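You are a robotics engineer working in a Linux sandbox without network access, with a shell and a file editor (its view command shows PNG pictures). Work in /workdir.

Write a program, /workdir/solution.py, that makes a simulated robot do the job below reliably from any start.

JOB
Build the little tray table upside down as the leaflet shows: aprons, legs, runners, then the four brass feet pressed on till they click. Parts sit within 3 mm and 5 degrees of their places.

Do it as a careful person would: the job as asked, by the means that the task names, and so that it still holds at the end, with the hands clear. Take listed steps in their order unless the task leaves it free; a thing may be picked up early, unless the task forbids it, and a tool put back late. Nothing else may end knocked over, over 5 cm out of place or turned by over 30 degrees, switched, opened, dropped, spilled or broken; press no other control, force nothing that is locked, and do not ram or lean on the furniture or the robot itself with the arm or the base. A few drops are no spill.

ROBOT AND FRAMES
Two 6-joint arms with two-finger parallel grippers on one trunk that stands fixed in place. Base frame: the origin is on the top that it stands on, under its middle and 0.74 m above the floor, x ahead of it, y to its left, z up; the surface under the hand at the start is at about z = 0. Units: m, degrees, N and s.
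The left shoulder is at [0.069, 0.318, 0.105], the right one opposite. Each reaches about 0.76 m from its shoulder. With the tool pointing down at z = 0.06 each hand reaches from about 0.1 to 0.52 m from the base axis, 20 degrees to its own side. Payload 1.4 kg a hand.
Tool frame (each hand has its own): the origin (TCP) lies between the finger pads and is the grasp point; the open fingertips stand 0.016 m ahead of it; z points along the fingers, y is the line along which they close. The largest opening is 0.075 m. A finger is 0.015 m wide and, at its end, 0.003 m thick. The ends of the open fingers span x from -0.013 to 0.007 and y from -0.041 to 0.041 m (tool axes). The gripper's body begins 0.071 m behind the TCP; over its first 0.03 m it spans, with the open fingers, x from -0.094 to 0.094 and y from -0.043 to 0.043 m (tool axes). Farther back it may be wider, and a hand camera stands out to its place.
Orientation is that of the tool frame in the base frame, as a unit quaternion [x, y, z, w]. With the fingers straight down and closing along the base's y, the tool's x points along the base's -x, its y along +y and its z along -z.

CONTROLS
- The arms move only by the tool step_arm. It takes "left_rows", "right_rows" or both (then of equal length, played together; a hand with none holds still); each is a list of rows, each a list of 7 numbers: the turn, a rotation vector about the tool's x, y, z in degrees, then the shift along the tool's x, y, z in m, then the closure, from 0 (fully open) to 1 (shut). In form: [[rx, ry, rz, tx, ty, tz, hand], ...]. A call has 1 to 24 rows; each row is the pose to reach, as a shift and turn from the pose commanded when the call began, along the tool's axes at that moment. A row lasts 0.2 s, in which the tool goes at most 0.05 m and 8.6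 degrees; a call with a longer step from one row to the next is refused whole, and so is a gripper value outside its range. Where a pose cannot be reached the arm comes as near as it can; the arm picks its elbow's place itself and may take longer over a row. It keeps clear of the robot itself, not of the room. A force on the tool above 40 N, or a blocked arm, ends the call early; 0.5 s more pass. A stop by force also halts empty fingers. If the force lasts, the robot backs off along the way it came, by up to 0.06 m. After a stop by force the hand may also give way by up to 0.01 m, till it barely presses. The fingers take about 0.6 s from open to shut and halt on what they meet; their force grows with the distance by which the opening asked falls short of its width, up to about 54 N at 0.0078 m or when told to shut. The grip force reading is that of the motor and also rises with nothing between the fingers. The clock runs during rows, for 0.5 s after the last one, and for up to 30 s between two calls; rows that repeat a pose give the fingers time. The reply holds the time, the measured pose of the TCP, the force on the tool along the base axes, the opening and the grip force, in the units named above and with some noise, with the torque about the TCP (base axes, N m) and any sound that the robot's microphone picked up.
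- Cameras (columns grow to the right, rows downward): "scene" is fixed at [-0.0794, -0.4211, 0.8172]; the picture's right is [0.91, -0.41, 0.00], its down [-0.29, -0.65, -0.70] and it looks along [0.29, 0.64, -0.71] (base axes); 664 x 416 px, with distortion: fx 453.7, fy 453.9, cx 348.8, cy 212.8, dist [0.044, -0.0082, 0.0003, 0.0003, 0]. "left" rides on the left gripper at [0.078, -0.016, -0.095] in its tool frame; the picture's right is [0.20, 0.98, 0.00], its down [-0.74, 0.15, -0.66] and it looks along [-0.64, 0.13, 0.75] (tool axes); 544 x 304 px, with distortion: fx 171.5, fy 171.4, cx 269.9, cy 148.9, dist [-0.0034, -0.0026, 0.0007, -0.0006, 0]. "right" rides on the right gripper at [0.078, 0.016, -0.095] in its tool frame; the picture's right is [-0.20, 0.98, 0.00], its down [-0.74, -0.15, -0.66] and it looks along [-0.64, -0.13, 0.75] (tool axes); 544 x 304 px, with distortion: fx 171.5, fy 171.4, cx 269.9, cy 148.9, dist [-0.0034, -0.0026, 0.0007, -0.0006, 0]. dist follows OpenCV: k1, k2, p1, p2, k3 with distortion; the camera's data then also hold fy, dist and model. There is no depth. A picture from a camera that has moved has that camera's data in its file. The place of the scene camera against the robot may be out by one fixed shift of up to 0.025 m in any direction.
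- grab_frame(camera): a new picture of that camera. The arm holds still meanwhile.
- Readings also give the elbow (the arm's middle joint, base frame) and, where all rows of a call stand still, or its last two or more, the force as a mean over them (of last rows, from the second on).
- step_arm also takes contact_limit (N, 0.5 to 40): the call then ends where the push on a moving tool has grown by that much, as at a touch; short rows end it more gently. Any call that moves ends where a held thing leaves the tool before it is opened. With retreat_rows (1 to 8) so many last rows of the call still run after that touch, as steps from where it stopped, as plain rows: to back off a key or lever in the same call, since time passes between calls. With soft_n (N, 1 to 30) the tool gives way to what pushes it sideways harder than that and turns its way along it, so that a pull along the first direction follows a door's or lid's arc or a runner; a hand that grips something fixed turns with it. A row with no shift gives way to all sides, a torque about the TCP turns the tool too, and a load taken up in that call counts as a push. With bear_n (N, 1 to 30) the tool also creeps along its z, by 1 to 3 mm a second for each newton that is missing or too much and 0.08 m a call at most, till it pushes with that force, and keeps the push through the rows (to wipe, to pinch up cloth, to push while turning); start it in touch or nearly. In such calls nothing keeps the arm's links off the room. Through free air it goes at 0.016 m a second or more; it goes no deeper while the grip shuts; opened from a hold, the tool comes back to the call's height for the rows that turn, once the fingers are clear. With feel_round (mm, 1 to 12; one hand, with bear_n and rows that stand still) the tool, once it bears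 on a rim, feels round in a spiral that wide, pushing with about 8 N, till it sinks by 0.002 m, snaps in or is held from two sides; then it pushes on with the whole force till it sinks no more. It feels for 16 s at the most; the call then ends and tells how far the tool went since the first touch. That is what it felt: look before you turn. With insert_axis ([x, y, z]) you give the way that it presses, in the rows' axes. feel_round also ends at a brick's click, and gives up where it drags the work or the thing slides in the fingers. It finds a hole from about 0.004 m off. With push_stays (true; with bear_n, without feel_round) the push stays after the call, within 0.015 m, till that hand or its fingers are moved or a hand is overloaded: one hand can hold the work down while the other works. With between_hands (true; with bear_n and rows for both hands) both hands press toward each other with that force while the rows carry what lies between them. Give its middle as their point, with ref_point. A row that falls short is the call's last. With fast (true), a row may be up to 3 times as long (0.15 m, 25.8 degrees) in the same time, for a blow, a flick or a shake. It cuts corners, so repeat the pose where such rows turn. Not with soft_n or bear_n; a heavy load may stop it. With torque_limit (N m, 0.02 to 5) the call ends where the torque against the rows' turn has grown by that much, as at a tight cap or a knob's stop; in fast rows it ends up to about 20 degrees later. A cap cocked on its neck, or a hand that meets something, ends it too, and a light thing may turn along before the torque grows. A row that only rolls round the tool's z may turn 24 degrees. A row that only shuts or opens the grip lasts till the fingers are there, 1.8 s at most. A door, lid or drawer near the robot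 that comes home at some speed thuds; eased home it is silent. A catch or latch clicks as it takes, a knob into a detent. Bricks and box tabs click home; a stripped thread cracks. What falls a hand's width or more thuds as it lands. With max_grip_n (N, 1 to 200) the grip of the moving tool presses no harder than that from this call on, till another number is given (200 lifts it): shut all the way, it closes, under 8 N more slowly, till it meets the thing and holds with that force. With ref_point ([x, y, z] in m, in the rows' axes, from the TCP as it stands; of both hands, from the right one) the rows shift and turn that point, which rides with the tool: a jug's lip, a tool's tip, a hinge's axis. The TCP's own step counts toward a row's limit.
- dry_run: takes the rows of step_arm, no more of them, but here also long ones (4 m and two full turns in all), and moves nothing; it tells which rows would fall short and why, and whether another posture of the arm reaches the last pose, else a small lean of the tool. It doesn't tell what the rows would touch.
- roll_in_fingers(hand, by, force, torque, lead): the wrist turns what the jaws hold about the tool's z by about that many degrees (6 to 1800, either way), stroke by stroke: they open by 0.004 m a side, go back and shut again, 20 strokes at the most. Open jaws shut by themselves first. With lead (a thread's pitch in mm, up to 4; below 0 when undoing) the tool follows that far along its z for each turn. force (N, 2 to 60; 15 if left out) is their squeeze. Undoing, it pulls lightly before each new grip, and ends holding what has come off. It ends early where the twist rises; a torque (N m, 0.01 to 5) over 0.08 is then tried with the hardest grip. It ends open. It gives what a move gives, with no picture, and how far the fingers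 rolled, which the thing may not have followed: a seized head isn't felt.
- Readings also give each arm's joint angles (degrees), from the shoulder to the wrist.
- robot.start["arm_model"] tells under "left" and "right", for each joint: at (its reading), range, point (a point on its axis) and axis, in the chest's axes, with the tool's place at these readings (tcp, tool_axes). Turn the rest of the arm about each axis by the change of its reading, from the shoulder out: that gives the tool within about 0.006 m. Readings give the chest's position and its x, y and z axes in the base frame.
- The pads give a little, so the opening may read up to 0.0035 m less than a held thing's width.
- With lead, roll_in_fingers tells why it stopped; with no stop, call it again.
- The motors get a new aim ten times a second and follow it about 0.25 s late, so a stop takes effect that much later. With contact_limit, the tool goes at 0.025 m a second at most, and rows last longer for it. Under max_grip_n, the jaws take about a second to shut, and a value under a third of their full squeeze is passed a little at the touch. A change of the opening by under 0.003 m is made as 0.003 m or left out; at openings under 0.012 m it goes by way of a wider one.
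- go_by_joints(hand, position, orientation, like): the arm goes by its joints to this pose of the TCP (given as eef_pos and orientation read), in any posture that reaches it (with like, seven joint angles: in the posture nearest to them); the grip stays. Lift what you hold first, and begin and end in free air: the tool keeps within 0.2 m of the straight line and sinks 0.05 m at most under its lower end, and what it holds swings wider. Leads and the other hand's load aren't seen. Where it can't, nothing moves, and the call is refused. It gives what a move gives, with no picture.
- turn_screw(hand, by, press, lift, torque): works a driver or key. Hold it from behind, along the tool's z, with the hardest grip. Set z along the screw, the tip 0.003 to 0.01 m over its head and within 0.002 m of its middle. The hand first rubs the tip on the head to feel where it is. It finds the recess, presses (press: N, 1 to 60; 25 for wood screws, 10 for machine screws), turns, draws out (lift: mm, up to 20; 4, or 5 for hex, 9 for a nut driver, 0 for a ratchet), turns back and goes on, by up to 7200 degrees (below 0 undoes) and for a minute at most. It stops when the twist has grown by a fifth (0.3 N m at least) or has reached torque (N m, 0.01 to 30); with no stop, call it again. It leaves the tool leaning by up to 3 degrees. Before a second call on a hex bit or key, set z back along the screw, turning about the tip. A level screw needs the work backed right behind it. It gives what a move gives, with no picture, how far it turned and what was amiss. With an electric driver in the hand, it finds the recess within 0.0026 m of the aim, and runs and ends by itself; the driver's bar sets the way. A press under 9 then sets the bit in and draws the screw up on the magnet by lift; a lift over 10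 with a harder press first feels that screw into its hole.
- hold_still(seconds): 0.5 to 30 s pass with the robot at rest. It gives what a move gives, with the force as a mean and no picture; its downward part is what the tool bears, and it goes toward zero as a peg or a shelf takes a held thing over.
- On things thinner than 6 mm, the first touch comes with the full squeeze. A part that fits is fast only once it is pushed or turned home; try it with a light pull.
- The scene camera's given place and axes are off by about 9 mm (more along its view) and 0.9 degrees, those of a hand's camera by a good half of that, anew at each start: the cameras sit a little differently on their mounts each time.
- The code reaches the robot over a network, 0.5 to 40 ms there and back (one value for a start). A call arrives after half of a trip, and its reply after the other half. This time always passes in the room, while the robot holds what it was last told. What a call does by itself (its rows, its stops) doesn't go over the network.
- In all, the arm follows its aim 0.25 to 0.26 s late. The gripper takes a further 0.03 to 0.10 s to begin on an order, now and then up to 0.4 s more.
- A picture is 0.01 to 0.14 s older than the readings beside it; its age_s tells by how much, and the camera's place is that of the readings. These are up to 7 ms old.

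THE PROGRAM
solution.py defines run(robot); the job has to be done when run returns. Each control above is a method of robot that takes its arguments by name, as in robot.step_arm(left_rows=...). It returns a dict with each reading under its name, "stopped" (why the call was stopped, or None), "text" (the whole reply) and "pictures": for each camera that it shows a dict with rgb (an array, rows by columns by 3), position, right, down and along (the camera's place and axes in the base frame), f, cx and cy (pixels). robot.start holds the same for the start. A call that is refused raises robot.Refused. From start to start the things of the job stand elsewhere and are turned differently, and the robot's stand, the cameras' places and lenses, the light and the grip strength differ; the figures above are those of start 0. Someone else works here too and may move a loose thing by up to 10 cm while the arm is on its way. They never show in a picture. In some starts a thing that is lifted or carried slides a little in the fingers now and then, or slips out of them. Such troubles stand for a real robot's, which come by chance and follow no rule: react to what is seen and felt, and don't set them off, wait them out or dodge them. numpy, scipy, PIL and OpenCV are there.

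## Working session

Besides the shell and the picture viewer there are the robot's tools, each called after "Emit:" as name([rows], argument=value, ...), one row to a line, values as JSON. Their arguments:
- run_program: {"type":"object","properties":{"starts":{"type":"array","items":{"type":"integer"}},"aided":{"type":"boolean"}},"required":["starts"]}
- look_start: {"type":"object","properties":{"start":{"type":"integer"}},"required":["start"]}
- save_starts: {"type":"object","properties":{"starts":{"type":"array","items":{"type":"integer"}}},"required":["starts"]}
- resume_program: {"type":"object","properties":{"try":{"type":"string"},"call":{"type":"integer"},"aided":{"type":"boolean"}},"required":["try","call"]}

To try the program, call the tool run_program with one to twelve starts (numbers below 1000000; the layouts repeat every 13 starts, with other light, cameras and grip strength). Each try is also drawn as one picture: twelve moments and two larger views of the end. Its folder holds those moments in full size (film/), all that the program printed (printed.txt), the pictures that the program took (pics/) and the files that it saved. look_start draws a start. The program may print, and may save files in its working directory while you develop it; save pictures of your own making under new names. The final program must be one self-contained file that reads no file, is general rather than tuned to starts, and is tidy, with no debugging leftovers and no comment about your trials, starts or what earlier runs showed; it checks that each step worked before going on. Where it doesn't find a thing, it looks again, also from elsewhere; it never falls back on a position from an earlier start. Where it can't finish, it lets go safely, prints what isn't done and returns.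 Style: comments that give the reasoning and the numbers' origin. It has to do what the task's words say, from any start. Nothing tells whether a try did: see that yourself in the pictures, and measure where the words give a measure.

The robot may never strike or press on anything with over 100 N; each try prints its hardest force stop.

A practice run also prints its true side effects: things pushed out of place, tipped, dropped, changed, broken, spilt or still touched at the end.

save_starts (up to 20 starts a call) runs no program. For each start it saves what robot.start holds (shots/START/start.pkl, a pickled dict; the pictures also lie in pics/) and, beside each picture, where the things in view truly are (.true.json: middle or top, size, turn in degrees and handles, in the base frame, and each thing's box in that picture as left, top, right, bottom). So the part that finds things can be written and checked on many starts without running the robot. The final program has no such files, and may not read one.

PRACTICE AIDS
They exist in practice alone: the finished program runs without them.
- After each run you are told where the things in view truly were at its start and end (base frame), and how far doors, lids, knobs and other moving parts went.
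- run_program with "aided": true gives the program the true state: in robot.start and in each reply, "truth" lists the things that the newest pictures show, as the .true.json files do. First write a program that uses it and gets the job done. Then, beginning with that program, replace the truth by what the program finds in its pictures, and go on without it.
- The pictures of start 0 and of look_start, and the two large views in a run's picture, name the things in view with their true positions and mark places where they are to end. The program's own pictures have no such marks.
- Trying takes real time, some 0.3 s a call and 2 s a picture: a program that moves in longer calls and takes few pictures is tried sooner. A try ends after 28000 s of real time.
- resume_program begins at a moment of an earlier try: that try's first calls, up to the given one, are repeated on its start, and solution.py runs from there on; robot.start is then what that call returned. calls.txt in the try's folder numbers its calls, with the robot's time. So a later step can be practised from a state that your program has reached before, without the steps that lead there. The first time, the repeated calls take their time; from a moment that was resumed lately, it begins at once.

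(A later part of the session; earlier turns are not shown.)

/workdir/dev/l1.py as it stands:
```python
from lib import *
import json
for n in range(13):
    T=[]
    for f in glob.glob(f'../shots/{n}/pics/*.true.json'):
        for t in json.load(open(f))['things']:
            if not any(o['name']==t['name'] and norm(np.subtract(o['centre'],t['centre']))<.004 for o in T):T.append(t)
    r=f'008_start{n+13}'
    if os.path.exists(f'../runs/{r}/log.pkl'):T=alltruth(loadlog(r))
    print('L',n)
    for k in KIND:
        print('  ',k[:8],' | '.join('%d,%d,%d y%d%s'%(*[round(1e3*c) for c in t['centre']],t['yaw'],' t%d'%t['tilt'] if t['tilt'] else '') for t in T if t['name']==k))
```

```bash
cd /workdir && cat src/e_motion.py src/g_plan.py
```

```text
# -------------------------------------------------------------------------------------- motion

FULL_WIDTH, FINGERTIP = 0.075, 0.016
# How far a joint may stand from its aim before its motor overcomes the friction.
STICTION = np.array([0.2, 0.33, 0.5, 0.4, 0.35, 0.3]) * DEG


class Trouble(Exception):
    """A step didn't work."""


def tool_pose(heading, tilt):
    """Fingers down, the camera looking toward heading, and the fingers leaning that way by tilt."""
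    return turn(Z, heading) @ turn(Y, -np.asarray(tilt)) @ FINGERS_DOWN


def gripper_balls(width):
    """Balls (centre and radius, tool frame) that fill the fingers, the gripper's body and its camera."""
    balls = [(x, y, -85, 22) for x in (-72, -45, -15) for y in (-24, 0, 24)]
    balls += [(x, y, -93, 22) for x in (15, 45, 74) for y in (-21, 21)]
    balls += [(-44, 0, -130, 50), (20, 0, -130, 35), (80, 0, -118, 40)]
    for z in (14.4, 8, 1, -7, -16, -27, -40, -56):
        radius = np.interp(z, (-48, -12, 16), (12, 4, 1.5))
        front, back = 6 - radius, np.interp(z, (-69, 16), (-83, -6)) + radius
        for x in np.linspace(front, back, 2 + int((front - back) / max(7, 2.5 * radius))):
            balls += [(x, side * (width / 2 / MM + radius), z, radius) for side in (1, -1)]
    return np.array(balls) * MM


def shape_balls(shape):
    """Balls that fill a part, in its own frame."""
    balls = []
    for centre, half in shape.boxes:
        radius = min(half)
        axes = [np.linspace(radius - h, h - radius, 1 + int(np.ceil((h - radius) / 0.007))) for h in half]
        balls += [(*point, 1.2 * radius) for point in carry(centre, grid(*axes))]
    return np.array(balls)


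def placed(T, balls):
    centres = carry(T, balls[:, :3])
    return np.concatenate([centres, np.broadcast_to(balls[:, 3:], centres.shape[:-1] + (1,))], -1)


def clearance(obstacles, balls):
    """From each obstacle (first axis) to the nearest ball of each set."""
    return (obstacles.distance(balls[..., :3]) - balls[..., 3]).min(-1)


LINK_BALLS = {1: np.array([(0, 0, z, 0.045) for z in (0.13, 0.2, 0.264)]),
              2: np.array([(x, 0, 0.06, 0.04) for x in (0.06, 0.12, 0.18, 0.245)]),
              3: np.array([(0, 0, -0.05, 0.045)])}


def straight(start, goal, count):
    """So many poses along the straight way from start to goal, the goal included."""
    change = twist(inv(start) @ goal)
    return np.array([start @ delta(change * (k + 1) / count) for k in range(count)])


class Arm(ArmModel):
    """One arm: what it was last told, what it reads, and the ways to move it."""

    def __init__(self, robot, side):
        self.robot, self.side, self.held, self.closure, self.clicked = robot, side, None, 0.0, False
        super().__init__(side, inv(self.read_pose(robot.start)) @ camera_pose(robot.start["pictures"][side]))
        self.read(robot.start)
        self.aim, self.aim_known = self.q, False

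    def read_pose(self, reply):
        T = shift(*reply[self.side + "_eef_pos"])
        T[:3, :3] = Rotation.from_quat(reply[self.side + "_orientation"]).as_matrix()
        return T

    def read(self, reply):
        self.q = solve(arm_base(self.side), self.read_pose(reply))
        self.width, self.reply = reply[self.side + "_width"], reply

    def commanded(self, q):
        return chain(arm_base(self.side), np.asarray(q))[-1]

    def play(self, path, closures=None):
        """Run through these joint aims, one to a row.  Raises Trouble if the robot stops the call."""
        closures = np.broadcast_to(self.closure if closures is None else closures, len(path))
        for first in range(0, len(path), 20):       # 20 rows stay under half a turn
            into, aims = inv(self.commanded(self.aim)), path[first:first + 20]
            rows = [[*(twist(into @ T) / np.repeat([DEG, 1], 3)).round(6).tolist(), float(closure)]
                    for T, closure in zip(self.commanded(aims), closures[first:])]
            self.read(self.robot.step_arm(**{self.side + "_rows": rows}))
            self.clicked |= "click" in self.reply["text"]
            self.aim, self.closure = aims[-1], rows[-1][-1]
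            if self.reply["stopped"]:
                self.aim, self.aim_known = self.q, False
                raise Trouble(f"{self.side} arm {self.reply['stopped']}")

    def resync(self):
        """Rows count from the commanded pose, which only an absolute move makes known."""
        if not self.aim_known:
            T = self.commanded(self.aim)
            self.read(self.robot.go_by_joints(hand=self.side, position=T[:3, 3].tolist(),
                                              orientation=Rotation.from_matrix(T[:3, :3]).as_quat().tolist(),
                                              like=self.reply[self.side + "_joint angles"]))
            self.aim_known = not self.reply["stopped"]

    def between(self, start, goal, stride):
        """Joint aims from start to goal, gently started and stopped, the tool going at most stride a row."""
        poses = self.commanded(np.linspace(start, goal, 9))
        steps = np.array([twist(inv(a) @ b) for a, b in zip(poses, poses[1:])])
        rows = 8 * max(norm(steps[:, 3:]).max() / stride, norm(steps[:, :3]).max() / (8 * DEG))
        speed = np.r_[0.5, np.ones(max(0, int(np.ceil(rows)) - 1)), 0.5]
        return start + (goal - start) * (np.cumsum(speed) / speed.sum())[:, None]

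    def glide(self, waypoints, stride=0.04):
        stops = [self.aim, *waypoints]
        self.play(np.vstack([self.between(a, b, stride) for a, b in zip(stops, stops[1:])]))

    def line(self, goal, stride=0.008):
        """Joint aims along the straight way from the present aim to a true pose of the tool."""
        start = self.tool(self.aim)
        change = twist(inv(start) @ goal)
        count = 1 + int(max(norm(change[3:]) / stride, norm(change[:3]) / (3 * DEG)))
        return np.array([self.joints_for(T) for T in straight(start, goal, count)])

    def shake(self, q):
        """A back-and-forth of each joint by its stiction, signed so that the fingertips move least."""
        frames = chain(arm_base(self.side), q)
        twists = adjoint(inv(frames[-1] @ shift(z=FINGERTIP))) @ joint_twists(frames)
        patterns = grid((1,), *[(1, -1)] * 5) * STICTION
        return patterns[norm(patterns @ twists[3:].T).argmin()]

    def settling(self, q, count=12):
        """A fading shake leaves each joint in the middle of its friction band: 0.4 mm off instead of 2."""
        k = np.arange(count + 1)
        return q + self.shake(q) * (4 * (1 - k / count) * (-1.0) ** k)[:, None]

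    def go(self, goal, stride=0.008, settle=False):
        path = self.line(goal, stride)
        if not self.in_range(path, 1.5 * DEG).all():
            raise Trouble("the way leaves the arm's range")
        self.play(np.vstack([path, self.settling(path[-1])]) if settle else path)

    def grip(self, width):
        self.play(np.array([self.aim]), 1 - width / FULL_WIDTH)

    def in_range(self, q, spare=0.0):
        return ((q > LOWEST - spare) & (q < HIGHEST + spare)).all(-1)

    def room(self, tools):
        """For true tool poses: how far the joints stay from their limits, both truly and as read."""
        true = solve(self.base(), tools)
        both = np.stack([true, true - self.errors[self.OFFSET]])
        return np.minimum(both - LOWEST, HIGHEST - both).min((0, -1))

    def leaning(self, tool):
        """This pose of the tool, its fingers leaning outward as far as the wrist needs to reach it."""
        out = tool[:3, 3] - self.base()[:3, 3]
        spot = shift(*tool[:3, 3]) @ turn(Z, np.arctan2(out[Y], out[X]))
        leans = spot @ turn(Y, -np.arange(0, 50) * DEG) @ inv(spot) @ tool
        room = self.room(leans)
        return leans[np.minimum(room, 0).argmax()]

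    def balls(self, q, width=None, load=True):
        """The balls of arm, gripper and held part in the base frame, for joint aims q (... x 6)."""
        frames = chain(self.base(), q + self.errors[self.OFFSET])
        balls = [placed(frames[k], LINK_BALLS[k]) for k in LINK_BALLS]
        balls.append(placed(frames[-1], gripper_balls(self.width if width is None else width)))
        if self.held and load:
            balls.append(placed(frames[-1] @ self.held.local, shape_balls(self.held.shape)))
        return np.concatenate(balls, -2)

    def raised(self, swing):
        """Drawn in and high, where the arm is in nobody's way."""
        return np.r_[swing, np.array([-28, 105, 68, 0, 0]) * DEG]

    def route(self, goal, obstacles, rng, margin=0.025):
        """Waypoints to the joint aim goal that keep a margin, which may shrink toward tight ends."""
        ends = np.array([self.aim, goal])
        tight, end_points = clearance(obstacles, self.balls(ends))[..., None], self.commanded(ends)[:, None, :3, 3]

        def free(a, b):
            q = np.linspace(a, b, 3 + int(np.abs(b - a).max() / (2 * DEG)))
            away = norm(self.commanded(q)[:, :3, 3] - end_points)
            needed = np.minimum(margin, (tight - 0.002 + 0.15 * away).min(1))
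            return (clearance(obstacles, self.balls(q)) > needed).all()

        if free(*ends):
            return [goal]
        # Grow a tree from each end, mostly upward and inward, until the two see each other.
        trees = [[[ends[0]]], [[goal]]]
        for attempt in range(600):
            mine, other = trees[attempt % 2], trees[1 - attempt % 2]
            path = mine[rng.integers(len(mine))] if rng.random() < 0.5 else mine[0]
            toward = self.raised(path[-1][0]) + rng.normal(0, 1, 6) * (15, 20, 20, 20, 20, 50) * DEG
            node = np.clip(path[-1] + (toward - path[-1]) * rng.uniform(0.15, 1), LOWEST, HIGHEST)
            if free(path[-1], node):
                mine.append(path + [node])
                for back in sorted(other, key=lambda p: np.abs(p[-1] - node).max())[:3]:
                    if free(node, back[-1]):
                        way = (mine[-1] + back[::-1])[::1 - 2 * (attempt % 2)]
                        k = 1
                        while k < len(way) - 1:
                            if free(way[k - 1], way[k + 1]):
                                del way[k]
                            else:
                                k += 1
                        return way[1:]
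        raise Trouble("no free way")


# ------------------------------------------------------------------------------------ planning

TILTS = np.arange(-25, 31, 5) * DEG     # forward, the camera sinks; backward, the fingers' backs do
TIP_HALF = 0.006                        # half the width of a fingertip


class Kind:
    """How the parts of one shape are held and where they go.

    places are poses in the top's frame; entry is how far above its place a part first meets the
    work.  grasps holds tool poses in the part's frame, a row for each turn that leaves the part
    looking the same.  The best grasp is the first of offsets, which leaves the near end in sight.
    """

    def __init__(self, shape, places, entry, thickness, tip_height, offsets=(0,), headings=(0,), turns=2):
        self.shape, self.places, self.entry, self.thickness = shape, places, entry, thickness
        self.turns = turn(Z, np.arange(turns) * 2 * np.pi / turns)
        offset, heading, tilt = grid(offsets, np.multiply(headings, DEG), TILTS).T
        if shape is LEG:        # the pads' middle goes between the two beads of the shaft
            grasps = shift(z=tip_height + FINGERTIP) @ tool_pose(heading, tilt)
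        else:                   # the lower corner of the fingertips stays at tip_height
            grasps = (shift(-offset, 0, tip_height + TIP_HALF * np.abs(np.sin(tilt)))
                      @ tool_pose(heading, tilt) @ shift(z=-FINGERTIP))
        self.grasps = self.turns[:, None] @ grasps
        self.dislike = (((tilt + 5 * DEG) / (30 * DEG)) ** 2 + np.abs(offset - offsets[0]) / 0.02
                        + 0.7 * np.sin(heading) ** 2)
        # Neighbouring aprons stand 14 mm apart, so the fingers go down only 4 mm from a part.
        self.opening = thickness + (0.008 if thickness < 0.01 else 0.012)


def kinds():
    """The leaflet's steps in their order."""
    floor, across = TOP_HEIGHT - GROOVE_DEPTH, turn(Z, np.pi / 2)
    sides, (x, y) = np.array([1, -1]), grid((LEG_X, -LEG_X), (LEG_Y, -LEG_Y)).T
    runner_level = floor + LEG_SHOULDER
    peg = LEG_HEIGHT - LEG_SHOULDER
    return [
        Kind(LONG_APRON, shift(0, sides * LEG_Y, floor), GROOVE_DEPTH, 0.008, 0.0115, (0.042, 0.06, 0.02)),
        Kind(SHORT_APRON, shift(sides * SHORT_APRON_X, 0, floor) @ across, GROOVE_DEPTH, 0.008, 0.0115, (0, 0.02)),
        Kind(LEG, shift(x, y, floor), APRON_HEIGHT, 0.018, 0.0575, headings=range(0, 180, 15)),
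        Kind(RUNNER, shift(sides * LEG_X, 0, runner_level) @ across, peg, 0.024, 0.002, (0.016, 0.035, -0.01)),
        Kind(FOOT, shift(x, y, runner_level + RUNNER_HEIGHT), peg - RUNNER_HEIGHT, 0.018, 0.0025, turns=24)]


def strain(arm, tools, lift, width, obstacles):
    """The cost of working at these tool poses and lift above them: endless if out of reach or blocked."""
    both = np.stack([tools, shift(z=lift) @ tools])
    room, cost = arm.room(both).min(0), np.full(tools.shape[:-2], np.inf)
    reached = room > 0
    if reached.any():
        balls = arm.balls(solve(arm.base(), both[:, reached]) - arm.errors[arm.OFFSET], width, load=False)
        balls[..., 3] *= np.where(balls[..., 3] > 0.02, 1.2, 1)      # the bulk is less well known than the tips
        gap = clearance(obstacles.near(balls, 0.03), balls).min((0, 1), initial=0.03)
        cost[reached] = np.where(gap > 0, 3 * np.exp(-gap / 0.003) + 3 * np.exp(-room[reached] / (3 * DEG)), np.inf)
    return cost


class Move:
    """Which arm takes which part with which grasp, and where to: a place in the top, or a spot on the bench."""

    def __init__(self, cost, arm, part, grasp, goal, final):
        self.cost, self.arm, self.part, self.grasp, self.goal, self.final = cost, arm, part, grasp, goal, final
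```

```bash
cd /workdir && cat src/h_work.py; for f in rec.py x2.py lib.py ed.py build.sh show.py div.py fake.py p1.py; do echo "#### $f"; cat dev/$f; done
```

```text
# ------------------------------------------------------------------------------------- the job

NUDGE = spread((0, 0, 3), (3, 3, 0))                # a part on the bench that isn't quite where it was seen
TOP_NUDGE = spread((0, 0, 1), (2, 2, 0))
HOVER = 0.003


class Lost(Trouble):
    """A thing isn't where it was."""


class Job:
    def __init__(self, robot):
        self.robot, self.rng, self.kinds = robot, np.random.default_rng(0), kinds()
        self.arms = [Arm(robot, side) for side in SIDES]
        self.scene, self.top, self.leaflet = Scene(self.arms), None, []

    # What is in the way

    def obstacles(self, *skip):
        """The bench, the pole and the arms' feet, the leaflet, and all things but these."""
        boxes = [(shift(z=-1), (2, 2, 1)), (shift(), (0.025, 0.025, 1)), (shift(), (0.05, 0.05, 0.08))]
        boxes += [(arm.base() @ shift(z=-0.05), (0.04, 0.04, 0.07)) for arm in self.arms]
        boxes += [box for thing in self.scene.things if thing not in skip for box in thing.boxes()]
        return boxes + self.leaflet

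    def travel(self, arm, aim, floor=0.04):
        """Go round everything to a joint aim, above the trays and the basket."""
        other = self.arms[arm is self.arms[0]]
        boxes = self.obstacles(arm.held) + [(shift(), (2, 2, floor))]
        boxes += [(shift(*ball[:3]), [0.9 * ball[3]] * 3) for ball in other.balls(other.q) if ball[3] > 0.02]
        arm.resync()
        arm.glide(arm.route(aim, Boxes(boxes), self.rng))

    def park(self, arm):
        aim = arm.raised(SIDES[arm.side] * 70 * DEG)
        if np.abs(arm.aim - aim).max() > 2 * DEG:
            self.travel(arm, aim, floor=0.075)

    # Looking

    def view(self, arm):
        view = View(self.robot.grab_frame(camera=arm.side)["pictures"][arm.side], arm, arm.width)
        arm.q = view.q
        return view

    def look(self, arm, measure_held=False):
        """Take a picture and measure the top in it, and whether the held part has slid.

        The held part always looks the same, so measuring it again and again would only pile up
        the errors of its model.
        """
        view = self.view(arm)
        view.mask_gripper()
        self.scene.begin(view)
        view.top_seen = self.scene.observe(view, self.top, TOP_NUDGE, quality=0.55).good
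        if arm.held:
            into = adjoint(inv(arm.held.local) @ self.pads(arm))
            slide = into @ spread((0.2, 4, 3 if arm.held.shape is LEG else 0.2), (2.5, 0.2, 3)) @ into.T
            view.held_seen = self.scene.observe(view, arm.held, slide, only_moves=not measure_held).good
        return view

    def pads(self, arm):
        """The tool frame, turned about the line of closing till its z runs along the held part's."""
        x, _, z, _ = arm.held.local[:, Z]
        return turn(Y, np.arctan2(x, z))

    # Choosing the next move

    def loose(self, kind):
        return [thing for thing in self.scene.things if thing.shape is kind.shape and thing.parent is None]

    def free_places(self, kind):
        taken = [thing.local[:3, 3] for thing in self.scene.things
                 if thing.shape is kind.shape and thing.parent is self.top]
        return [place for place in kind.places if all(norm(place[:3, 3] - spot) > 0.02 for spot in taken)]

    def choose(self, kind):
        """The easiest move for a part of this kind: into the table, or else to a spot for a new grasp."""
        def costs(arm, pose, lift, *skip):
            return strain(arm, pose @ kind.grasps, lift, kind.opening, Boxes(self.obstacles(*skip))) + kind.dislike

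        def best(goals, final):
            for (arm, part), take in takes.items():
                for goal, put in goals[arm]:
                    total = take + put
                    k = np.unravel_index(total.argmin(), total.shape)
                    yield Move(total[k], arm, part, kind.grasps[k], goal, final)

        takes = {(arm, part): costs(arm, part.pose, 0.022, part) for arm in self.arms for part in self.loose(kind)}
        puts = {arm: [(place, costs(arm, self.top.pose @ place, kind.entry + HOVER).min(0))
                      for place in self.free_places(kind)] for arm in self.arms}
        moves = list(best(puts, True))
        if min(move.cost for move in moves) > 6:
            stops = {arm: [] for arm in self.arms}
            for spot, doubt in self.spots(kind):
                there = {arm: costs(arm, spot, 0.022).min(0) for arm in self.arms}
                onward = min((there[arm] + put).min() for arm in self.arms for _, put in puts[arm])
                for arm in self.arms:
                    stops[arm].append((spot, there[arm] + onward + doubt + 2))
            moves += best(stops, False)
        move = min(moves, key=lambda move: move.cost)
        if move.cost == np.inf:
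            raise Trouble(f"no {kind.shape.name} can be reached")
        return move

    def spots(self, kind):
        """Free spots on the bench between the arms."""
        x, y, yaw = grid((0.1,), np.arange(-0.1, 0.11, 0.05), (90 * DEG,) if kind.shape is not LEG else (0, 90 * DEG)).T
        poses = shift(x, y) @ turn(Z, yaw)
        gap = clearance(Boxes(self.obstacles()[1:]), placed(poses, shape_balls(kind.shape))).min(0)
        return [(pose, 0) for pose in poses[gap > 0.015]]

    # Picking

    def pick(self, kind, move):
        arm, part = move.arm, move.part
        self.park(self.arms[arm is self.arms[0]])
        arm.grip(kind.opening)
        clear = 0.035 if kind.shape is LEG else 0.03
        for height in (0.08, clear, 0.0):
            goal = shift(z=height) @ part.pose @ move.grasp
            if height == 0.08:
                self.travel(arm, arm.joints_for(arm.leaning(goal)))
            else:
                arm.go(arm.leaning(goal), settle=True)
            if not self.scene.observe(self.look(arm), part, NUDGE, quality=0.3).good and height:
                raise Lost(f"a {kind.shape.name} isn't where it was")
        if norm((inv(part.pose @ move.grasp) @ arm.pose)[:3, 3]) > 0.001:
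            arm.go(part.pose @ move.grasp, settle=True)
        arm.grip(0)
        if abs(arm.width - kind.thickness + 0.001) > 0.003:
            arm.grip(kind.opening)
            raise Lost(f"the fingers missed a {kind.shape.name}")
        # The pads centre the part and square it up; a round one keeps its turn.
        self.scene.attach(part, arm)
        arm.held = part
        kept = np.diag([0, 1, kind.shape in (LEG, FOOT), 1, 0, 1])
        pads = self.pads(arm)
        into = adjoint(inv(part.local) @ pads)
        part.local = pads @ delta(kept @ twist(inv(pads) @ part.local @ move.grasp @ pads)) @ inv(move.grasp @ pads)
        self.scene.attach(part, arm, into @ kept @ np.linalg.inv(into),
                          into @ spread((0.4, 0.15, 1 if kind.shape is LEG else 0.4), (0.3, 0.4, 0.3)) @ into.T)
        start = arm.pose
        arm.go(shift(z=0.022) @ start)
        arm.go(arm.leaning(shift(z=0.04) @ start))
        self.look(arm, measure_held=True)

    # Putting in

    def aim_for(self, arm, kind, pose):
        """Of the part's like poses there, the one that is easiest with the grasp as it now is."""
        cost = strain(arm, pose @ kind.turns @ inv(arm.held.local), kind.entry + HOVER, kind.opening,
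                      Boxes(self.obstacles(arm.held)))
        if cost.min() == np.inf:
            raise Trouble("the place can't be reached with this grasp")
        return kind.turns[cost.argmin()]

    def offset(self, arm, place):
        """The held part's pose as seen from its place."""
        return inv(self.top.pose @ place) @ arm.held.pose

    def miss(self, arm, place):
        """How far the corners of the held part are to the side of their places."""
        half = arm.held.shape.boxes[0][1]
        corners = grid((half[X], -half[X]), (half[Y], -half[Y]), (0,))
        return norm((carry(self.offset(arm, place), corners) - corners)[:, :2]).max()

    def over(self, arm, place, height):
        return self.top.pose @ place @ shift(z=height) @ inv(arm.held.local)

    def lower(self, arm, place, heights, sway=0.0):
        aims = np.array([arm.joints_for(self.over(arm, place @ shift(*sway * np.array([np.cos(k), np.sin(k)])), height))
                         for k, height in enumerate(heights)])
        aims += arm.shake(aims[0]) * 1.5 * (-1.0) ** np.arange(len(aims))[:, None]
        arm.play(np.vstack([aims, arm.joints_for(self.over(arm, place, heights[-1]))]))
        return self.offset(arm, place)[Z, 3]

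    def insert(self, kind, move):
        arm = move.arm
        place = move.goal @ self.aim_for(arm, kind, self.top.pose @ move.goal)
        self.travel(arm, arm.joints_for(arm.leaning(self.over(arm, place, kind.entry + 0.025))))
        self.look(arm, measure_held=kind.shape is not LEG)
        level = kind.entry
        for attempt in range(6):
            for _ in range(2):
                arm.go(self.over(arm, place, level + HOVER), settle=True)
                note("read", twist(self.offset(arm, place)) * SC, (arm.q - arm.aim) / DEG)
                self.look(arm)
                note("seen", twist(self.offset(arm, place)) * SC, self.miss(arm, place) / MM)
                if self.miss(arm, place) < 0.0015:
                    break
            height = self.lower(arm, place, np.linspace(level + HOVER, level - 0.005, 12), attempt // 2 * 0.001)
            note("lowered", attempt, twist(self.offset(arm, place)) * SC)
            if height < level - 0.002:
                height = self.lower(arm, place, np.linspace(level - 0.005, -0.004, 6 + int(level / 0.003)))
                note("down", twist(self.offset(arm, place)) * SC)
            self.look(arm)
            note("seen", twist(self.offset(arm, place)) * SC)
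            height = self.offset(arm, place)[Z, 3]
            if height < 0.0025 or kind.shape is FOOT and height < level - 0.003:
                break
            level = GROOVE_DEPTH if kind.shape is LEG and height < 0.02 else kind.entry
        else:
            raise Trouble(f"a {kind.shape.name} won't go in")
        if kind.shape is FOOT:
            arm.clicked = False
            for depth in (0.008, 0.014, 0.02, 0.03, 0.04):
                arm.go(self.over(arm, place, -depth), stride=0.003)
                note("press", twist(self.offset(arm, place)) * SC, arm.reply[arm.side + "_ft_force"], arm.clicked, [t for t in arm.reply["text"].split("\n") if "click" in t or "sound" in t])
                if arm.clicked:
                    break
        self.release(arm, kind, self.top)

    def put_down(self, kind, move):
        arm = move.arm
        pose = move.goal @ self.aim_for(arm, kind, move.goal)
        self.travel(arm, arm.joints_for(arm.leaning(shift(z=0.04) @ pose @ inv(arm.held.local))))
        self.look(arm)
        arm.go(shift(z=0.005) @ pose @ inv(arm.held.local))
        arm.go(shift(z=-0.003) @ pose @ inv(arm.held.local), stride=0.002, settle=True)
        note("put", twist(inv(pose) @ arm.held.pose) * SC)
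        self.release(arm, kind, None)

    def release(self, arm, kind, parent):
        """Take the push off, open, rise, and look at the part from aside."""
        part = arm.held
        self.scene.attach(part, parent, cov=spread(0.7, 0.7))
        arm.glide([arm.q])
        arm.grip(kind.opening)
        arm.held = None
        arm.go(arm.leaning(shift(z=0.03) @ arm.pose))
        middle = shift(*part.pose[:3, 3])
        asides = [arm.leaning(shift(z=0.02) @ middle @ turn(Z, angle) @ inv(middle) @ arm.pose) for angle in (-50 * DEG, 50 * DEG)]
        self.travel(arm, arm.joints_for(min(asides, key=lambda pose: abs(arm.joints_for(pose)[5]))))
        self.scene.observe(self.look(arm), part, spread(2, 3))
        note("released", twist(part.local) * SC)

    def build(self):
        for kind in self.kinds:
            while self.free_places(kind):
                move = self.choose(kind)
                note("MOVE", kind.shape.name, move.arm.side, move.part.pose[:3, 3], move.goal[:3, 3], move.final, move.cost, twist(inv(tool_pose(0, 0)) @ move.grasp) * SC)
                self.pick(kind, move)
                (self.insert if move.final else self.put_down)(kind, move)
        for arm in self.arms:
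            self.park(arm)


#### rec.py
# ---- development harness
import pickle, time, os, traceback
np.set_printoptions(precision=4,suppress=True,linewidth=200)
SC=np.r_[[1/DEG]*3,[1e3]*3]
class Recorder:
    def __init__(s,robot):
        s.r=robot;s.start=robot.start;s.Refused=robot.Refused;s.f=open('log.pkl','wb');s.n=0;s.truth={};s.clock=0;s.put('start',{},robot.start)
    def put(s,name,k,r):
        r=dict(r);r['pictures']={c:{a:b for a,b in p.items() if a!='rgb'} for c,p in (r.get('pictures') or {}).items()}
        pickle.dump((name,k,r),s.f);s.f.flush();s.clock=r.get('clock',s.clock)
        if r.get('truth'): s.truth=r['truth']
    def __getattr__(s,name):
        def call(**k):
            r=getattr(s.r,name)(**k);s.n+=1;s.put(name,k,r);return r
        return call
REC=None
LOG=open('log.txt','w') if __name__!='lib' else None
def say(*a,**k):print(*a,file=LOG,flush=True)
def note(*a):
    say('%4d %6.1f'%(REC.n,REC.clock) if REC else '',*[np.round(x,2) if isinstance(x,(np.ndarray,float)) and np.abs(x).max()>.7 else x for x in a],flush=True)
_observe=Scene.observe
def observe(self,view,thing,*m,**k):
    f=_observe(self,view,thing,*m,**k)
    if REC and REC.verbose and f.points:
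        say('        fit',thing.shape.name,'held' if isinstance(thing.parent,Arm) else '',f.points,'q%.2f s%.1f'%(f.quality,f.surprise),'MOVED' if np.any(f.extra) else '','' if f.good else 'BAD',(f.change*SC).round(1))
    if REC and f.points: pickle.dump((view.number,thing.shape.name,f.outline.pixel.astype('f4'),f.support.astype('f2'),f.pose,f.good),REC.fits);REC.fits.flush()
    return f
Scene.observe=observe
_view=Job.view
def view(self,arm):
    v=_view(self,arm);v.number=REC.pics=REC.pics+1
    if REC.verbose:say('      pic',v.number,arm.side,'w%.1f'%(arm.width*1e3))
    return v
Job.view=view
def record(robot):
    global REC
    REC=Recorder(robot);REC.verbose=False;REC.pics=0;REC.fits=open('fits.pkl','wb');return REC
#### x2.py
KIND={'tray table top':TOP,'long apron':LONG_APRON,'short apron':SHORT_APRON,'foot runner':RUNNER,'forked leg':LEG,'brass foot':FOOT}
def truepose(t,sign=1):
    return shift(*t['centre'])@turn(Z,t['yaw']*DEG)@turn(Y,sign*t.get('tilt',0)*DEG)@shift(z=-t['size'][2]/2)
def aided_survey(J):
    V=[];T={}
    def snap(a):
        v=J.view(a);V.append(v)
        for t in REC.truth:
            if not any(o['name']==t['name'] and norm(np.subtract(o['centre'],t['centre']))<.004 for o in T.values()):T[len(T)]=t
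        return v
    for a in J.arms:
        a.glide([a.raised(a.q[0])]);a.resync();J.travel(a,a.raised(SIDES[a.side]*70*DEG),.125)
        J.scene.observe(snap(a),Thing(fingers_shape(.075),np.eye(4),a));a.grip(.004)
    for a in J.arms:
        s=SIDES[a.side]
        for r,z,tilt,azs in((.17,.18,12,range(75,-76,-50)),(.29,.18,16,range(-62,76,33))):
            for i,az in enumerate(azs):
                q=solve(a.base(),shift(.06,.3*s)@turn(Z,az*s*DEG)@shift(r,0,z)@tool_pose(0,tilt*DEG))
                q[5]=(-1)**i*30*DEG*s;q[4]=(-1)**i*-8*DEG*s
                J.travel(a,q,.125);snap(a)
        J.park(a)
    for v in V:v.mask_gripper()
    S=J.scene;T=list(T.values())
    J.top=S.add(TOP,truepose([t for t in T if t['name']=='tray table top'][0]),spread((.01,.01,1),(2,2,.1)))
    def vis(v,t):
        e,_=S.expect(v,t);return len(Outline(v,t.shape,e,S.hiders(v,t)))/(norm(e[:3,3])+.1)**2
    V.sort(key=lambda v:-vis(v,J.top))
    for v in V:
        if vis(v,J.top)>400:S.begin(v);S.observe(v,J.top,quality=.6)
    for t in T:
        if t['name'] in KIND and KIND[t['name']] is not TOP:
            best=[]
            for sign in ((1,-1) if t['tilt'] else (1,)):
                p=S.add(KIND[t['name']],truepose(t,sign),spread((1,1,1),(3,3,1)));vs=sorted(V,key=lambda v:-vis(v,p))[:4]
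                best.append((np.mean([S.fit(v,p).quality for v in vs]),sign));S.remove(p)
            P=truepose(t,max(best)[1]);lv=t['name']!='foot runner'
            if lv:P[2,3]=round(P[2,3]/.005)*.005
            p=S.add(KIND[t['name']],P,spread((.1,.1,1),(3,3,.2)) if lv else spread((1,1,1),(3,3,1)))
            for v in sorted(V,key=lambda v:-vis(v,p))[:3]:S.begin(v);S.observe(v,p)
    for t in T:
        if 'leaflet' in t['name']:
            P=shift(*t['centre'][:2])@turn(Z,t['yaw']*DEG)
            J.leaflet=[(P@shift(0,0,0)@shift(y=-.0965)@turn(X,-20*DEG)@shift(0,.04,.141),(.21,.04,.141))]
    note('surveyed',[t['name'] for t in T if t['name'] not in KIND],len(S.things))
def run(robot):
    robot=record(robot);J=Job(robot);aided_survey(J);robot.verbose=True
    try:J.build()
    except Trouble:traceback.print_exc(file=LOG);print('TROUBLE',__import__('sys').exc_info()[1])
    robot.grab_frame(camera='scene')
#### lib.py
import os
os.environ['OMP_NUM_THREADS']=os.environ['OPENBLAS_NUM_THREADS']='1'
import glob,pickle,time,sys
for _f in sorted(glob.glob('/workdir/src/*.py')): exec(compile(open(_f).read(),_f,'exec'))
np.set_printoptions(precision=4,suppress=True,linewidth=170)
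SC=np.r_[[1/DEG]*3,[1e3]*3]
def read(r,side):
    T=shift(*r[side+'_eef_pos']);T[:3,:3]=Rotation.from_quat(r[side+'_orientation']).as_matrix();return T
def sheet(name,ims,cols):
    H=max(i.shape[0] for i in ims);W=max(i.shape[1] for i in ims)
    ims=[cv2.copyMakeBorder(i,0,H-i.shape[0],0,W-i.shape[1],0) for i in ims]
    while len(ims)%cols: ims.append(ims[0]*0)
    cv2.imwrite(name,np.vstack([np.hstack(ims[i:i+cols]) for i in range(0,len(ims),cols)])[...,::-1])
def draw(v,fits,sc=2,text='',mask=True):
    im=cv2.resize(np.clip(v.rgb,0,255).astype(np.uint8),None,fx=sc,fy=sc,interpolation=cv2.INTER_CUBIC)
    if mask: cv2.drawContours(im,cv2.findContours(cv2.resize(v.open,None,fx=sc,fy=sc,interpolation=cv2.INTER_NEAREST),cv2.RETR_LIST,cv2.CHAIN_APPROX_NONE)[0],-1,(0,160,255),1)
    for f in fits:
        if f.points:
            for u,w in zip(f.outline.pixel,f.support): cv2.circle(im,tuple(((u+.5)*sc*16-8).astype(int)),12,(0,255,0) if w>0.3 else (255,0,255),-1,cv2.LINE_AA,4)
    cv2.putText(im,text,(3,16),0,.55,(0,0,0),3);cv2.putText(im,text,(3,16),0,.55,(255,255,0),1)
    return im
def loadlog(run):
    d=f'/workdir/runs/{run}';f=open(d+'/log.pkl','rb');log=[]
    while True:
        try:log.append(pickle.load(f))
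        except EOFError:break
    files=sorted(glob.glob(d+'/pics/*.png'),key=lambda p:int(os.path.basename(p).split('_')[0]));by={}
    for p in files:by.setdefault(os.path.basename(p)[:-4].split('_')[1],[]).append(p)
    for n,k,r in log:
        for c,p in r['pictures'].items():
            if by.get(c):p['file']=by[c].pop(0)
    return log
def withrgb(p): return dict(p,rgb=cv2.imread(p['file'])[...,::-1])
KIND={'tray table top':TOP,'long apron':LONG_APRON,'short apron':SHORT_APRON,'foot runner':RUNNER,'forked leg':LEG,'brass foot':FOOT}
def alltruth(log):
    out=[]
    for n,k,r in log:
        for t in r.get('truth') or []:
            if not any(o['name']==t['name'] and norm(np.subtract(o['centre'],t['centre']))<.004 for o in out):out.append(t)
    return out
def truepose(t,sign=1):
    return shift(*t['centre'])@turn(Z,t['yaw']*DEG)@turn(Y,sign*t.get('tilt',0)*DEG)@shift(z=-t['size'][2]/2)
def survey(run):
    log=loadlog(run);st=log[0][2];arms={s:ArmModel(s,inv(read(st,s))@camera_pose(st['pictures'][s])) for s in SIDES};views=[]
    for n,k,r in log:
        if 'left_eef_pos' in r:last=r
        for s,p in r['pictures'].items():
            if s!='scene':v=View(withrgb(p),arms[s],last[s+'_width']);v.file=p['file'];views.append(v)
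    return log,arms,views
#### ed.py
import os;os.chdir('/workdir/src')
def sub(f,a,b):
    f=[x for x in sorted(os.listdir('.')) if x.startswith(f)][0] if '/' not in f else f
    s=open(f).read();assert s.count(a)==1,(f,a,s.count(a));open(f,'w').write(s.replace(a,b))
def between(f,a,b,new):
    f=[x for x in sorted(os.listdir('.')) if x.startswith(f)][0] if '/' not in f else f
    s=open(f).read();assert s.count(a)==1,(f,a,s.count(a));i=s.index(a);j=s.index(b,i) if b else len(s);open(f,'w').write(s[:i]+new+s[j:])
#### build.sh
#!/bin/bash
cd /workdir; (echo "import os; os.environ['OMP_NUM_THREADS']=os.environ['OPENBLAS_NUM_THREADS']='1'"; cat src/*.py dev/rec.py "$@") > solution.py
#### show.py
# show.py run pic pic ... [-s scale] [-c crop] : pictures with their fitted points
from lib import *
a=sys.argv[1:];run=a.pop(0);sc=2;crop=None;raw=False;cols=None
if '-s' in a:i=a.index('-s');sc=float(a[i+1]);del a[i:i+2]
if '-n' in a:i=a.index('-n');cols=int(a[i+1]);del a[i:i+2]
if '-c' in a:i=a.index('-c');crop=list(map(int,a[i+1].split(',')));del a[i:i+2]
if '-r' in a:a.remove('-r');raw=True
log=loadlog(run);P=[p for n,k,r in log if n=='grab_frame' for c,p in r['pictures'].items() if c!='scene']
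F=[];f=open(f'../runs/{run}/fits.pkl','rb')
while True:
    try:F.append(pickle.load(f))
    except EOFError:break
ims=[]
for n in map(int,a):
    im=cv2.resize(withrgb(P[n-1])['rgb'],None,fx=sc,fy=sc,interpolation=cv2.INTER_CUBIC)
    for m,name,px,sup,pose,good in F:
        if m==n and not raw:
            for u,w in zip(px,sup):cv2.circle(im,tuple(((u+.5)*sc*16-8).astype(int)),14,((0,255,0) if good else (0,255,255)) if w>0.3 else (255,0,255),-1,cv2.LINE_AA,4)
    if crop:im=im[int(crop[1]*sc):int(crop[3]*sc),int(crop[0]*sc):int(crop[2]*sc)].copy()
    cv2.putText(im,str(n),(3,18),0,.7,(255,255,0),2);ims.append(im)
sheet('../pics/a.png',ims,cols or max(1,int(1900//ims[0].shape[1])))
#### div.py
from lib import *
for run in sys.argv[1:]:
    log=loadlog(run);C={};print(run);cnt=0
    for i,(n,k,r) in enumerate(log):
        if n=='go_by_joints':
            T=shift(*k['position']);T[:3,:3]=Rotation.from_quat(k['orientation']).as_matrix();C[k['hand']]=T
        if n=='step_arm':
            for s in C:
                if s+'_rows' in k:
                    P=C[s];C[s]=C[s]@delta(np.array(k[s+'_rows'][-1][:6])*np.repeat([DEG,1],3));qa=solve(arm_base(s),C[s]);d=(solve(arm_base(s),read(r,s))-qa)/DEG
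                    odd=[t for t in r['text'].split('\n') if not t.startswith(('clock','left_','right_','chest','left joints','right joints','truth'))]
                    if (odd or np.abs(d).max()>2) and cnt<9:cnt+=1;print(i,s,len(k[s+'_rows']),(solve(arm_base(s),P)/DEG).round(),(qa/DEG).round(),d.round(1),odd,round(r['clock']-lastc,1))
        lastc=r.get('clock',0) or lastc if i else 0
#### fake.py
# kinematic stand-in, to catch programming errors before a run
from lib import *
class Fake:
    class Refused(Exception):pass
    def __init__(s,n):
        s.start=pickle.load(open(f'/workdir/shots/{n}/start.pkl','rb'));s.T={h:read(s.start,h) for h in SIDES};s.w={h:.075 for h in SIDES};s.t=0;s.rows=0
    def reply(s):
        r=dict(s.start);r['stopped']=None;r['clock']=s.t
        for h in SIDES:r[h+'_eef_pos']=s.T[h][:3,3].tolist();r[h+'_orientation']=Rotation.from_matrix(s.T[h][:3,:3]).as_quat().tolist();r[h+'_width']=s.w[h]
        return r
    def step_arm(s,**k):
        for h in SIDES:
            if h+'_rows' in k:
                R=k[h+'_rows'];assert len(R)<=24;P=s.T[h]
                for r in R:
                    T=s.T[h]@delta(np.array(r[:6])*np.repeat([DEG,1],3));d=twist(inv(P)@T);assert norm(d[:3])<8.6*DEG and norm(d[3:])<.05,d;P=T
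                s.T[h]=P;s.w[h]=.075*(1-R[-1][6]);s.t+=.2*len(R)+.5
        return s.reply()
    def go_by_joints(s,**k):return s.reply()
    def grab_frame(s,camera):
        if camera!='scene':print(camera,s.T[camera][:3,3],solve(arm_base(camera),s.T[camera]).__truediv__(DEG).round())
        return dict(pictures=s.start['pictures'])
if __name__=='__main__':
    os.chdir('/tmp');exec(open('/workdir/dev/rec.py').read());exec(open('/workdir/dev/'+sys.argv[1]).read());t=time.time();run(Fake(int(sys.argv[2])));print(time.time()-t)
#### p1.py
# the planner alone, on true poses
from fake import *
import json
def note(*a):pass
import lib;lib.note=note
def world(n):
    J=Job(Fake(n));r=f'008_start{n+13}'
    if os.path.exists(f'../runs/{r}/log.pkl'):T=alltruth(loadlog(r))
    else:
        T=[]
        for f in glob.glob(f'../shots/{n}/pics/*.true.json'):
            for t in json.load(open(f))['things']:
                if not any(o['name']==t['name'] and norm(np.subtract(o['centre'],t['centre']))<.004 for o in T):T.append(t)
    for t in T:
        if t['name'] in KIND:
            th=J.scene.add(KIND[t['name']],truepose(t),spread(1,1))
            if th.shape is TOP:J.top=th
        if 'leaflet' in t['name']:
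            P=shift(*t['centre'][:2])@turn(Z,t['yaw']*DEG)
            J.leaflet=[(P@shift(y=-.0965)@turn(X,-20*DEG)@shift(0,.04,.141),(.21,.04,.141))]
    return J
if __name__=='__main__':
  for n in map(int,sys.argv[1:]):
    J=world(n);t0=time.time();out=[]
    try:
      for kind in J.kinds:
        while J.free_places(kind):
            m=J.choose(kind);g=m.grasp
            tilt=np.degrees(np.arcsin(-g[2,0]));out.append('%s%s %s%.1f t%d'%(kind.shape.name[:2],'' if m.final else '*',m.arm.side[0],m.cost,round(tilt)))
            m.part.parent,m.part.local=J.top if m.final else None,m.goal
    except Trouble as e:out.append(str(e))
    print(n,round(time.time()-t0),' | '.join(out))
```

```bash
cd /workdir/dev && python div.py 011_start15 011_start18 011_start19 011_start22 2>&1 | cut -c1-420; python l1.py 2>&1 | cut -c1-260 | head -60
```

```text
011_start15
259 right 19 [-28. -21.  95.  71.   2. -25.] [85. 23. 67. 79.  2.  5.] [-2.1 -1.3  1.2 -0.5  0.2 -0.7] ['right hand out of reach, approached as far as the arm can: row 19 (row 19: the arm would meet the other arm; short by 0.012 m and 2.0 degrees)'] 4.3
263 right 18 [86. 22. 80. 68.  2.  5.] [86. 22. 87. 61.  2.  5.] [-2.  -4.5 -2.2  3.   1.5 -0.7] [] 4.2
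265 right 14 [86. 22. 87. 61.  2.  5.] [86. 22. 88. 60.  2.  5.] [-1.9 -4.5 -2.3  2.9  1.3 -0.8] [] 3.5
266 right 1 [86. 22. 88. 60.  2.  5.] [86. 22. 88. 60.  2.  5.] [-1.9 -4.5 -2.6  3.1  1.7 -0.9] [] 0.9
267 right 1 [86. 22. 88. 60.  2.  5.] [86. 22. 88. 60.  2.  5.] [-2.  -4.7 -2.7  3.4  1.9 -0.8] ["right hand out of reach, approached as far as the arm can: row 1 (row 1: the arm can't take that pose from this posture; short by 0.0 m and 4.0 degrees)"] 1.4
011_start18
88 right 17 [17. 18. 95. 63. 10. 71.] [53. 56. 32. 81.  7. 34.] [-0.1 -1.7  3.2 -1.8 -0.  -0.2] [] 4.1
138 left 3 [-61.  53.  41.  63. -10. -24.] [-61.  55.  33.  69. -10. -24.] [ 0.  -1.3  2.4 -1.4 -0.  -0.1] [] 1.1
179 left 20 [-8. 14. 87. 79. -4. 49.] [ -3. -25.  83.  81.   7.   0.] [-18.  -18.4  -2.7   0.6  10.5  66.7] ['left hand out of reach, approached as far as the arm can: row 11 (row 11: joint 4 at its end (1 is at the shoulder); short by 0.013 m and 3.0 degrees)'] 2.8
180 left 14 [ -3. -25.  83.  81.   7.   0.] [  13.    9.   87.   81.    0. -100.] [-33.9 -51.7  -7.1   0.2  16.7 166.7] ["left hand out of reach, approached as far as the arm can: row 1 (row 1: the arm can't take that pose from this posture; short by 0.013 m and 7.0 degrees)"] 0.9
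182 left 19 [  13.    9.   87.   81.    0. -100.] [  13.    7.  100.   70.    0. -100.] [-18.2 -48.1 -11.9  -0.1   2.8 159.2] [] 4.4
184 left 18 [  13.    7.  100.   70.    0. -100.] [  12.    8.  106.   63.    0. -100.] [-16.3 -47.5 -12.8   0.4   1.2 158.1] [] 4.2
186 left 14 [  12.    8.  106.   63.    0. -100.] [  12.    8.  106.   63.    0. -100.] [-15.7 -47.8 -12.4   0.1   0.6 158.1] [] 3.4
187 left 1 [  12.    8.  106.   63.    0. -100.] [  12.    8.  106.   63.    0. -100.] [-15.9 -47.6 -12.6   0.2   0.8 158.2] [] 0.9
188 left 1 [  12.    8.  106.   63.    0. -100.] [  12.    8.  106.   63.    0. -100.] [-15.4 -47.6 -12.5   0.1   0.3 158.1] [] 0.9
011_start19
233 left 20 [-10.  -3. 110.  70.  -5.  97.] [-26. -47.  91.  71. -14.  -6.] [-2.1 -0.2  0.2 -0.2  2.9  0.9] [] 4.7
248 right 12 [ 15.  -3.  78.  76.   6. -14.] [84. 23. 68. 81.  2.  5.] [-0.7 -0.2  0.1 -0.3  0.2 -0.4] ['right hand out of reach, approached as far as the arm can: row 12 (row 12: the arm would meet the other arm; short by 0.003 m and 1.0 degrees)'] 3.0
266 right 17 [ -4. -33. 130.  75.   1.   1.] [ -4. -34. 137.  68.   1.   1.] [-0.7  0.5 -4.9  4.9  0.1 -0.2] ["right hand out of reach, approached as far as the arm can: row 8 (row 8: the arm would meet the robot's body; short by 0.006 m and 1.0 degrees)"] 2.1
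268 right 15 [ -4. -34. 137.  68.   1.   1.] [ -4. -34. 134.  71.   1.   1.] [-0.5  0.8 -4.8  4.5 -0.2 -0.6] [] 3.7
270 right 14 [ -4. -34. 134.  71.   1.   1.] [ -4. -34. 134.  71.   1.   1.] [-0.3  0.6 -4.7  4.5 -0.4 -0.7] [] 3.5
272 right 13 [ -4. -34. 134.  71.   1.   1.] [ -4. -34. 136.  69.   1.   1.] [-0.4  0.4 -5.2  5.1 -0.  -0.8] [] 3.2
274 right 18 [ -4. -34. 136.  69.   1.   1.] [ -4. -33. 128.  76.   1.   1.] [-0.4  1.2 -5.   4.2 -0.3 -0.6] [] 4.3
276 right 13 [ -4. -33. 128.  76.   1.   1.] [ -4. -33. 130.  75.   1.   1.] [-0.5  0.9 -4.7  4.2 -0.1 -0.4] [] 3.2
278 right 15 [ -4. -33. 130.  75.   1.   1.] [ -4. -33. 128.  76.   1.   1.] [-0.5  1.  -4.9  4.3 -0.1 -0.4] [] 3.7
011_start22
96 left 8 [ -8. -33. 141.  74.  -2. -78.] [ -7. -33. 137.  78.  -2. -28.] [-0.2  0.2  0.9 -1.1  0.1 -7.2] ["left hand out of reach, approached as far as the arm can: row 7 (row 7: the arm would meet the robot's body; short by 0.003 m and 4.0 degrees)"] 2.0
98 left 1 [ -7. -33. 137.  78.  -2. -28.] [ -7. -33. 137.  78.  -2. -28.] [ 0.1  0.2  0.9 -1.   0.  -7.3] [] 1.0
99 left 13 [ -7. -33. 137.  78.  -2. -28.] [-65.  33.  66.  86.  -0. -23.] [-6.  -3.6  5.7 -2.6 -0.  -1.3] [] 3.2
101 left 20 [-65.  33.  66.  86.  -0. -23.] [-65.  34.  76.  76.  -0. -22.] [-6.1 -3.3  5.3 -2.2  0.2 -0.9] [] 4.6
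103 left 17 [-65.  34.  76.  76.  -0. -22.] [-65.  35.  81.  70.  -0. -22.] [-6.1 -3.   4.9 -2.2  0.2 -0.9] [] 4.1
105 left 14 [-65.  35.  81.  70.  -0. -22.] [-65.  35.  81.  70.  -0. -22.] [-6.1 -2.9  5.1 -2.4  0.3 -1. ] [] 3.4
106 left 1 [-65.  35.  81.  70.  -0. -22.] [-65.  35.  81.  70.  -0. -22.] [-6.1 -2.9  4.9 -2.3  0.2 -1.1] [] 1.0
107 left 1 [-65.  35.  81.  70.  -0. -22.] [-65.  35.  81.  70.  -0. -22.] [-6.1 -2.9  5.  -2.4  0.3 -1.1] [] 0.9
L 0
   tray tab 295,228,9 y-95
   long apr 360,-65,21 y-90 | 405,-65,21 y-90
   short ap 458,-70,16 y81 | 315,-65,21 y-90
   foot run 208,591,19 y93 t5 | 214,-99,19 y106
   forked l 375,650,64 y-90 | 375,580,64 y-90 | 375,510,64 y-90 | 375,440,64 y-90
   brass fo 258,630,12 y-22 | 325,559,12 y100 | 202,420,12 y34 | 320,440,12 y-120
L 1
   tray tab 297,127,9 y-95
   long apr 367,-171,21 y-93 | 412,-174,21 y-93
   short ap 277,-166,21 y-93 | 322,-168,21 y-93
   foot run 268,491,11 y-89 | 196,-120,19 y81
   forked l 375,550,64 y-90 | 375,480,64 y-90 | 375,410,64 y-90 | 375,340,64 y-90
   brass fo 301,608,7 y86 | 165,390,7 y-131 | 340,448,12 y-93 | 452,425,7 y-15
L 2
   tray tab 315,-204,9 y-12
   long apr 360,-465,21 y-90 | 405,-465,21 y-90
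   short ap 270,-465,21 y-90 | 475,-461,16 y-89
   foot run 163,16,17 y54 t10 | 163,-474,17 y157 t7
   forked l 367,251,64 y-90 | 367,181,64 y-90 | 368,111,64 y-90 | 368,41,64 y-90
   brass fo 404,245,12 y163 | 328,93,12 y-5 | 313,190,12 y-62 | 464,66,7 y39
L 3
   tray tab 289,239,9 y-88
   long apr 341,-46,21 y-87 | 450,-9,16 y-86
   short ap 270,-65,21 y-90 | 315,-65,21 y-90
   foot run 176,455,19 y-27 t9 | 220,-65,19 y-90
   forked l 375,650,64 y-90 | 375,580,64 y-90 | 375,510,64 y-90 | 375,440,64 y-90
   brass fo 240,707,7 y-87 | 332,563,12 y179 | 426,538,12 y103 | 306,473,12 y19
L 4
   tray tab 276,-179,9 y-157
   long apr 360,-465,21 y-90 | 405,-465,21 y-90
   short ap 270,-465,21 y-90 | 456,-373,16 y90
   foot run 218,79,19 y-105 | 196,-493,19 y-120
   forked l 382,252,64 y-91 | 381,182,64 y-91 | 380,112,64 y-91 | 380,42,64 y-91
   brass fo 456,295,7 y-76 | 310,155,12 y-157 | 329,86,12 y-148 | 277,114,12 y24
L 5
   tray tab 295,130,9 y-90
   long apr 360,-165,21 y-90 | 405,-165,21 y-90
   short ap 270,-165,21 y-90 | 315,-165,21 y-90
   foot run 222,423,17 y3 t4 | 171,-36,18 y170 t26
   forked l 375,550,64 y-90 | 375,480,64 y-90 | 375,410,64 y-90 | 375,340,64 y-90
   brass fo 474,447,7 y92 | 280,363,12 y137 | 469,374,7 y-176 | 450,531,7 y-78
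L 6
   tray tab 260,-239,9 y-179
   long apr 313,-526,21 y-88 | 358,-524,21 y-88
   short ap 268,-528,21 y-88 | 223,-530,21 y-88
   foot run 212,95,16 y64 t4 | 143,-517,19 y-68
   forked l 325,200,64 y-90 | 325,130,64 y-90 | 325,60,64 y-90 | 325,-10,64 y-90
   brass fo 277,215,12 y-69 | 119,126,7 y20 | 376,-17,12 y50 | 384,-98,7 y-165
L 7
   tray tab 294,121,9 y-88
   long apr 360,-165,21 y-90 | 405,-165,21 y-90
   short ap 452,-8,16 y-80 | 315,-165,21 y-90
   foot run 208,488,19 y-113 | 182,-212,19 y-101
   forked l 365,559,64 y-88 | 367,489,64 y-88 | 370,419,64 y-88 | 373,349,64 y-88
   brass fo 452,535,7 y173 | 439,264,7 y120 | 475,439,7 y70 | 318,451,12 y118
L 8
   tray tab 296,250,9 y-88
   long apr 360,-65,21 y-90 | 405,-65,21 y-90
   short ap 293,-68,21 y90 | 315,-65,21 y-90
```

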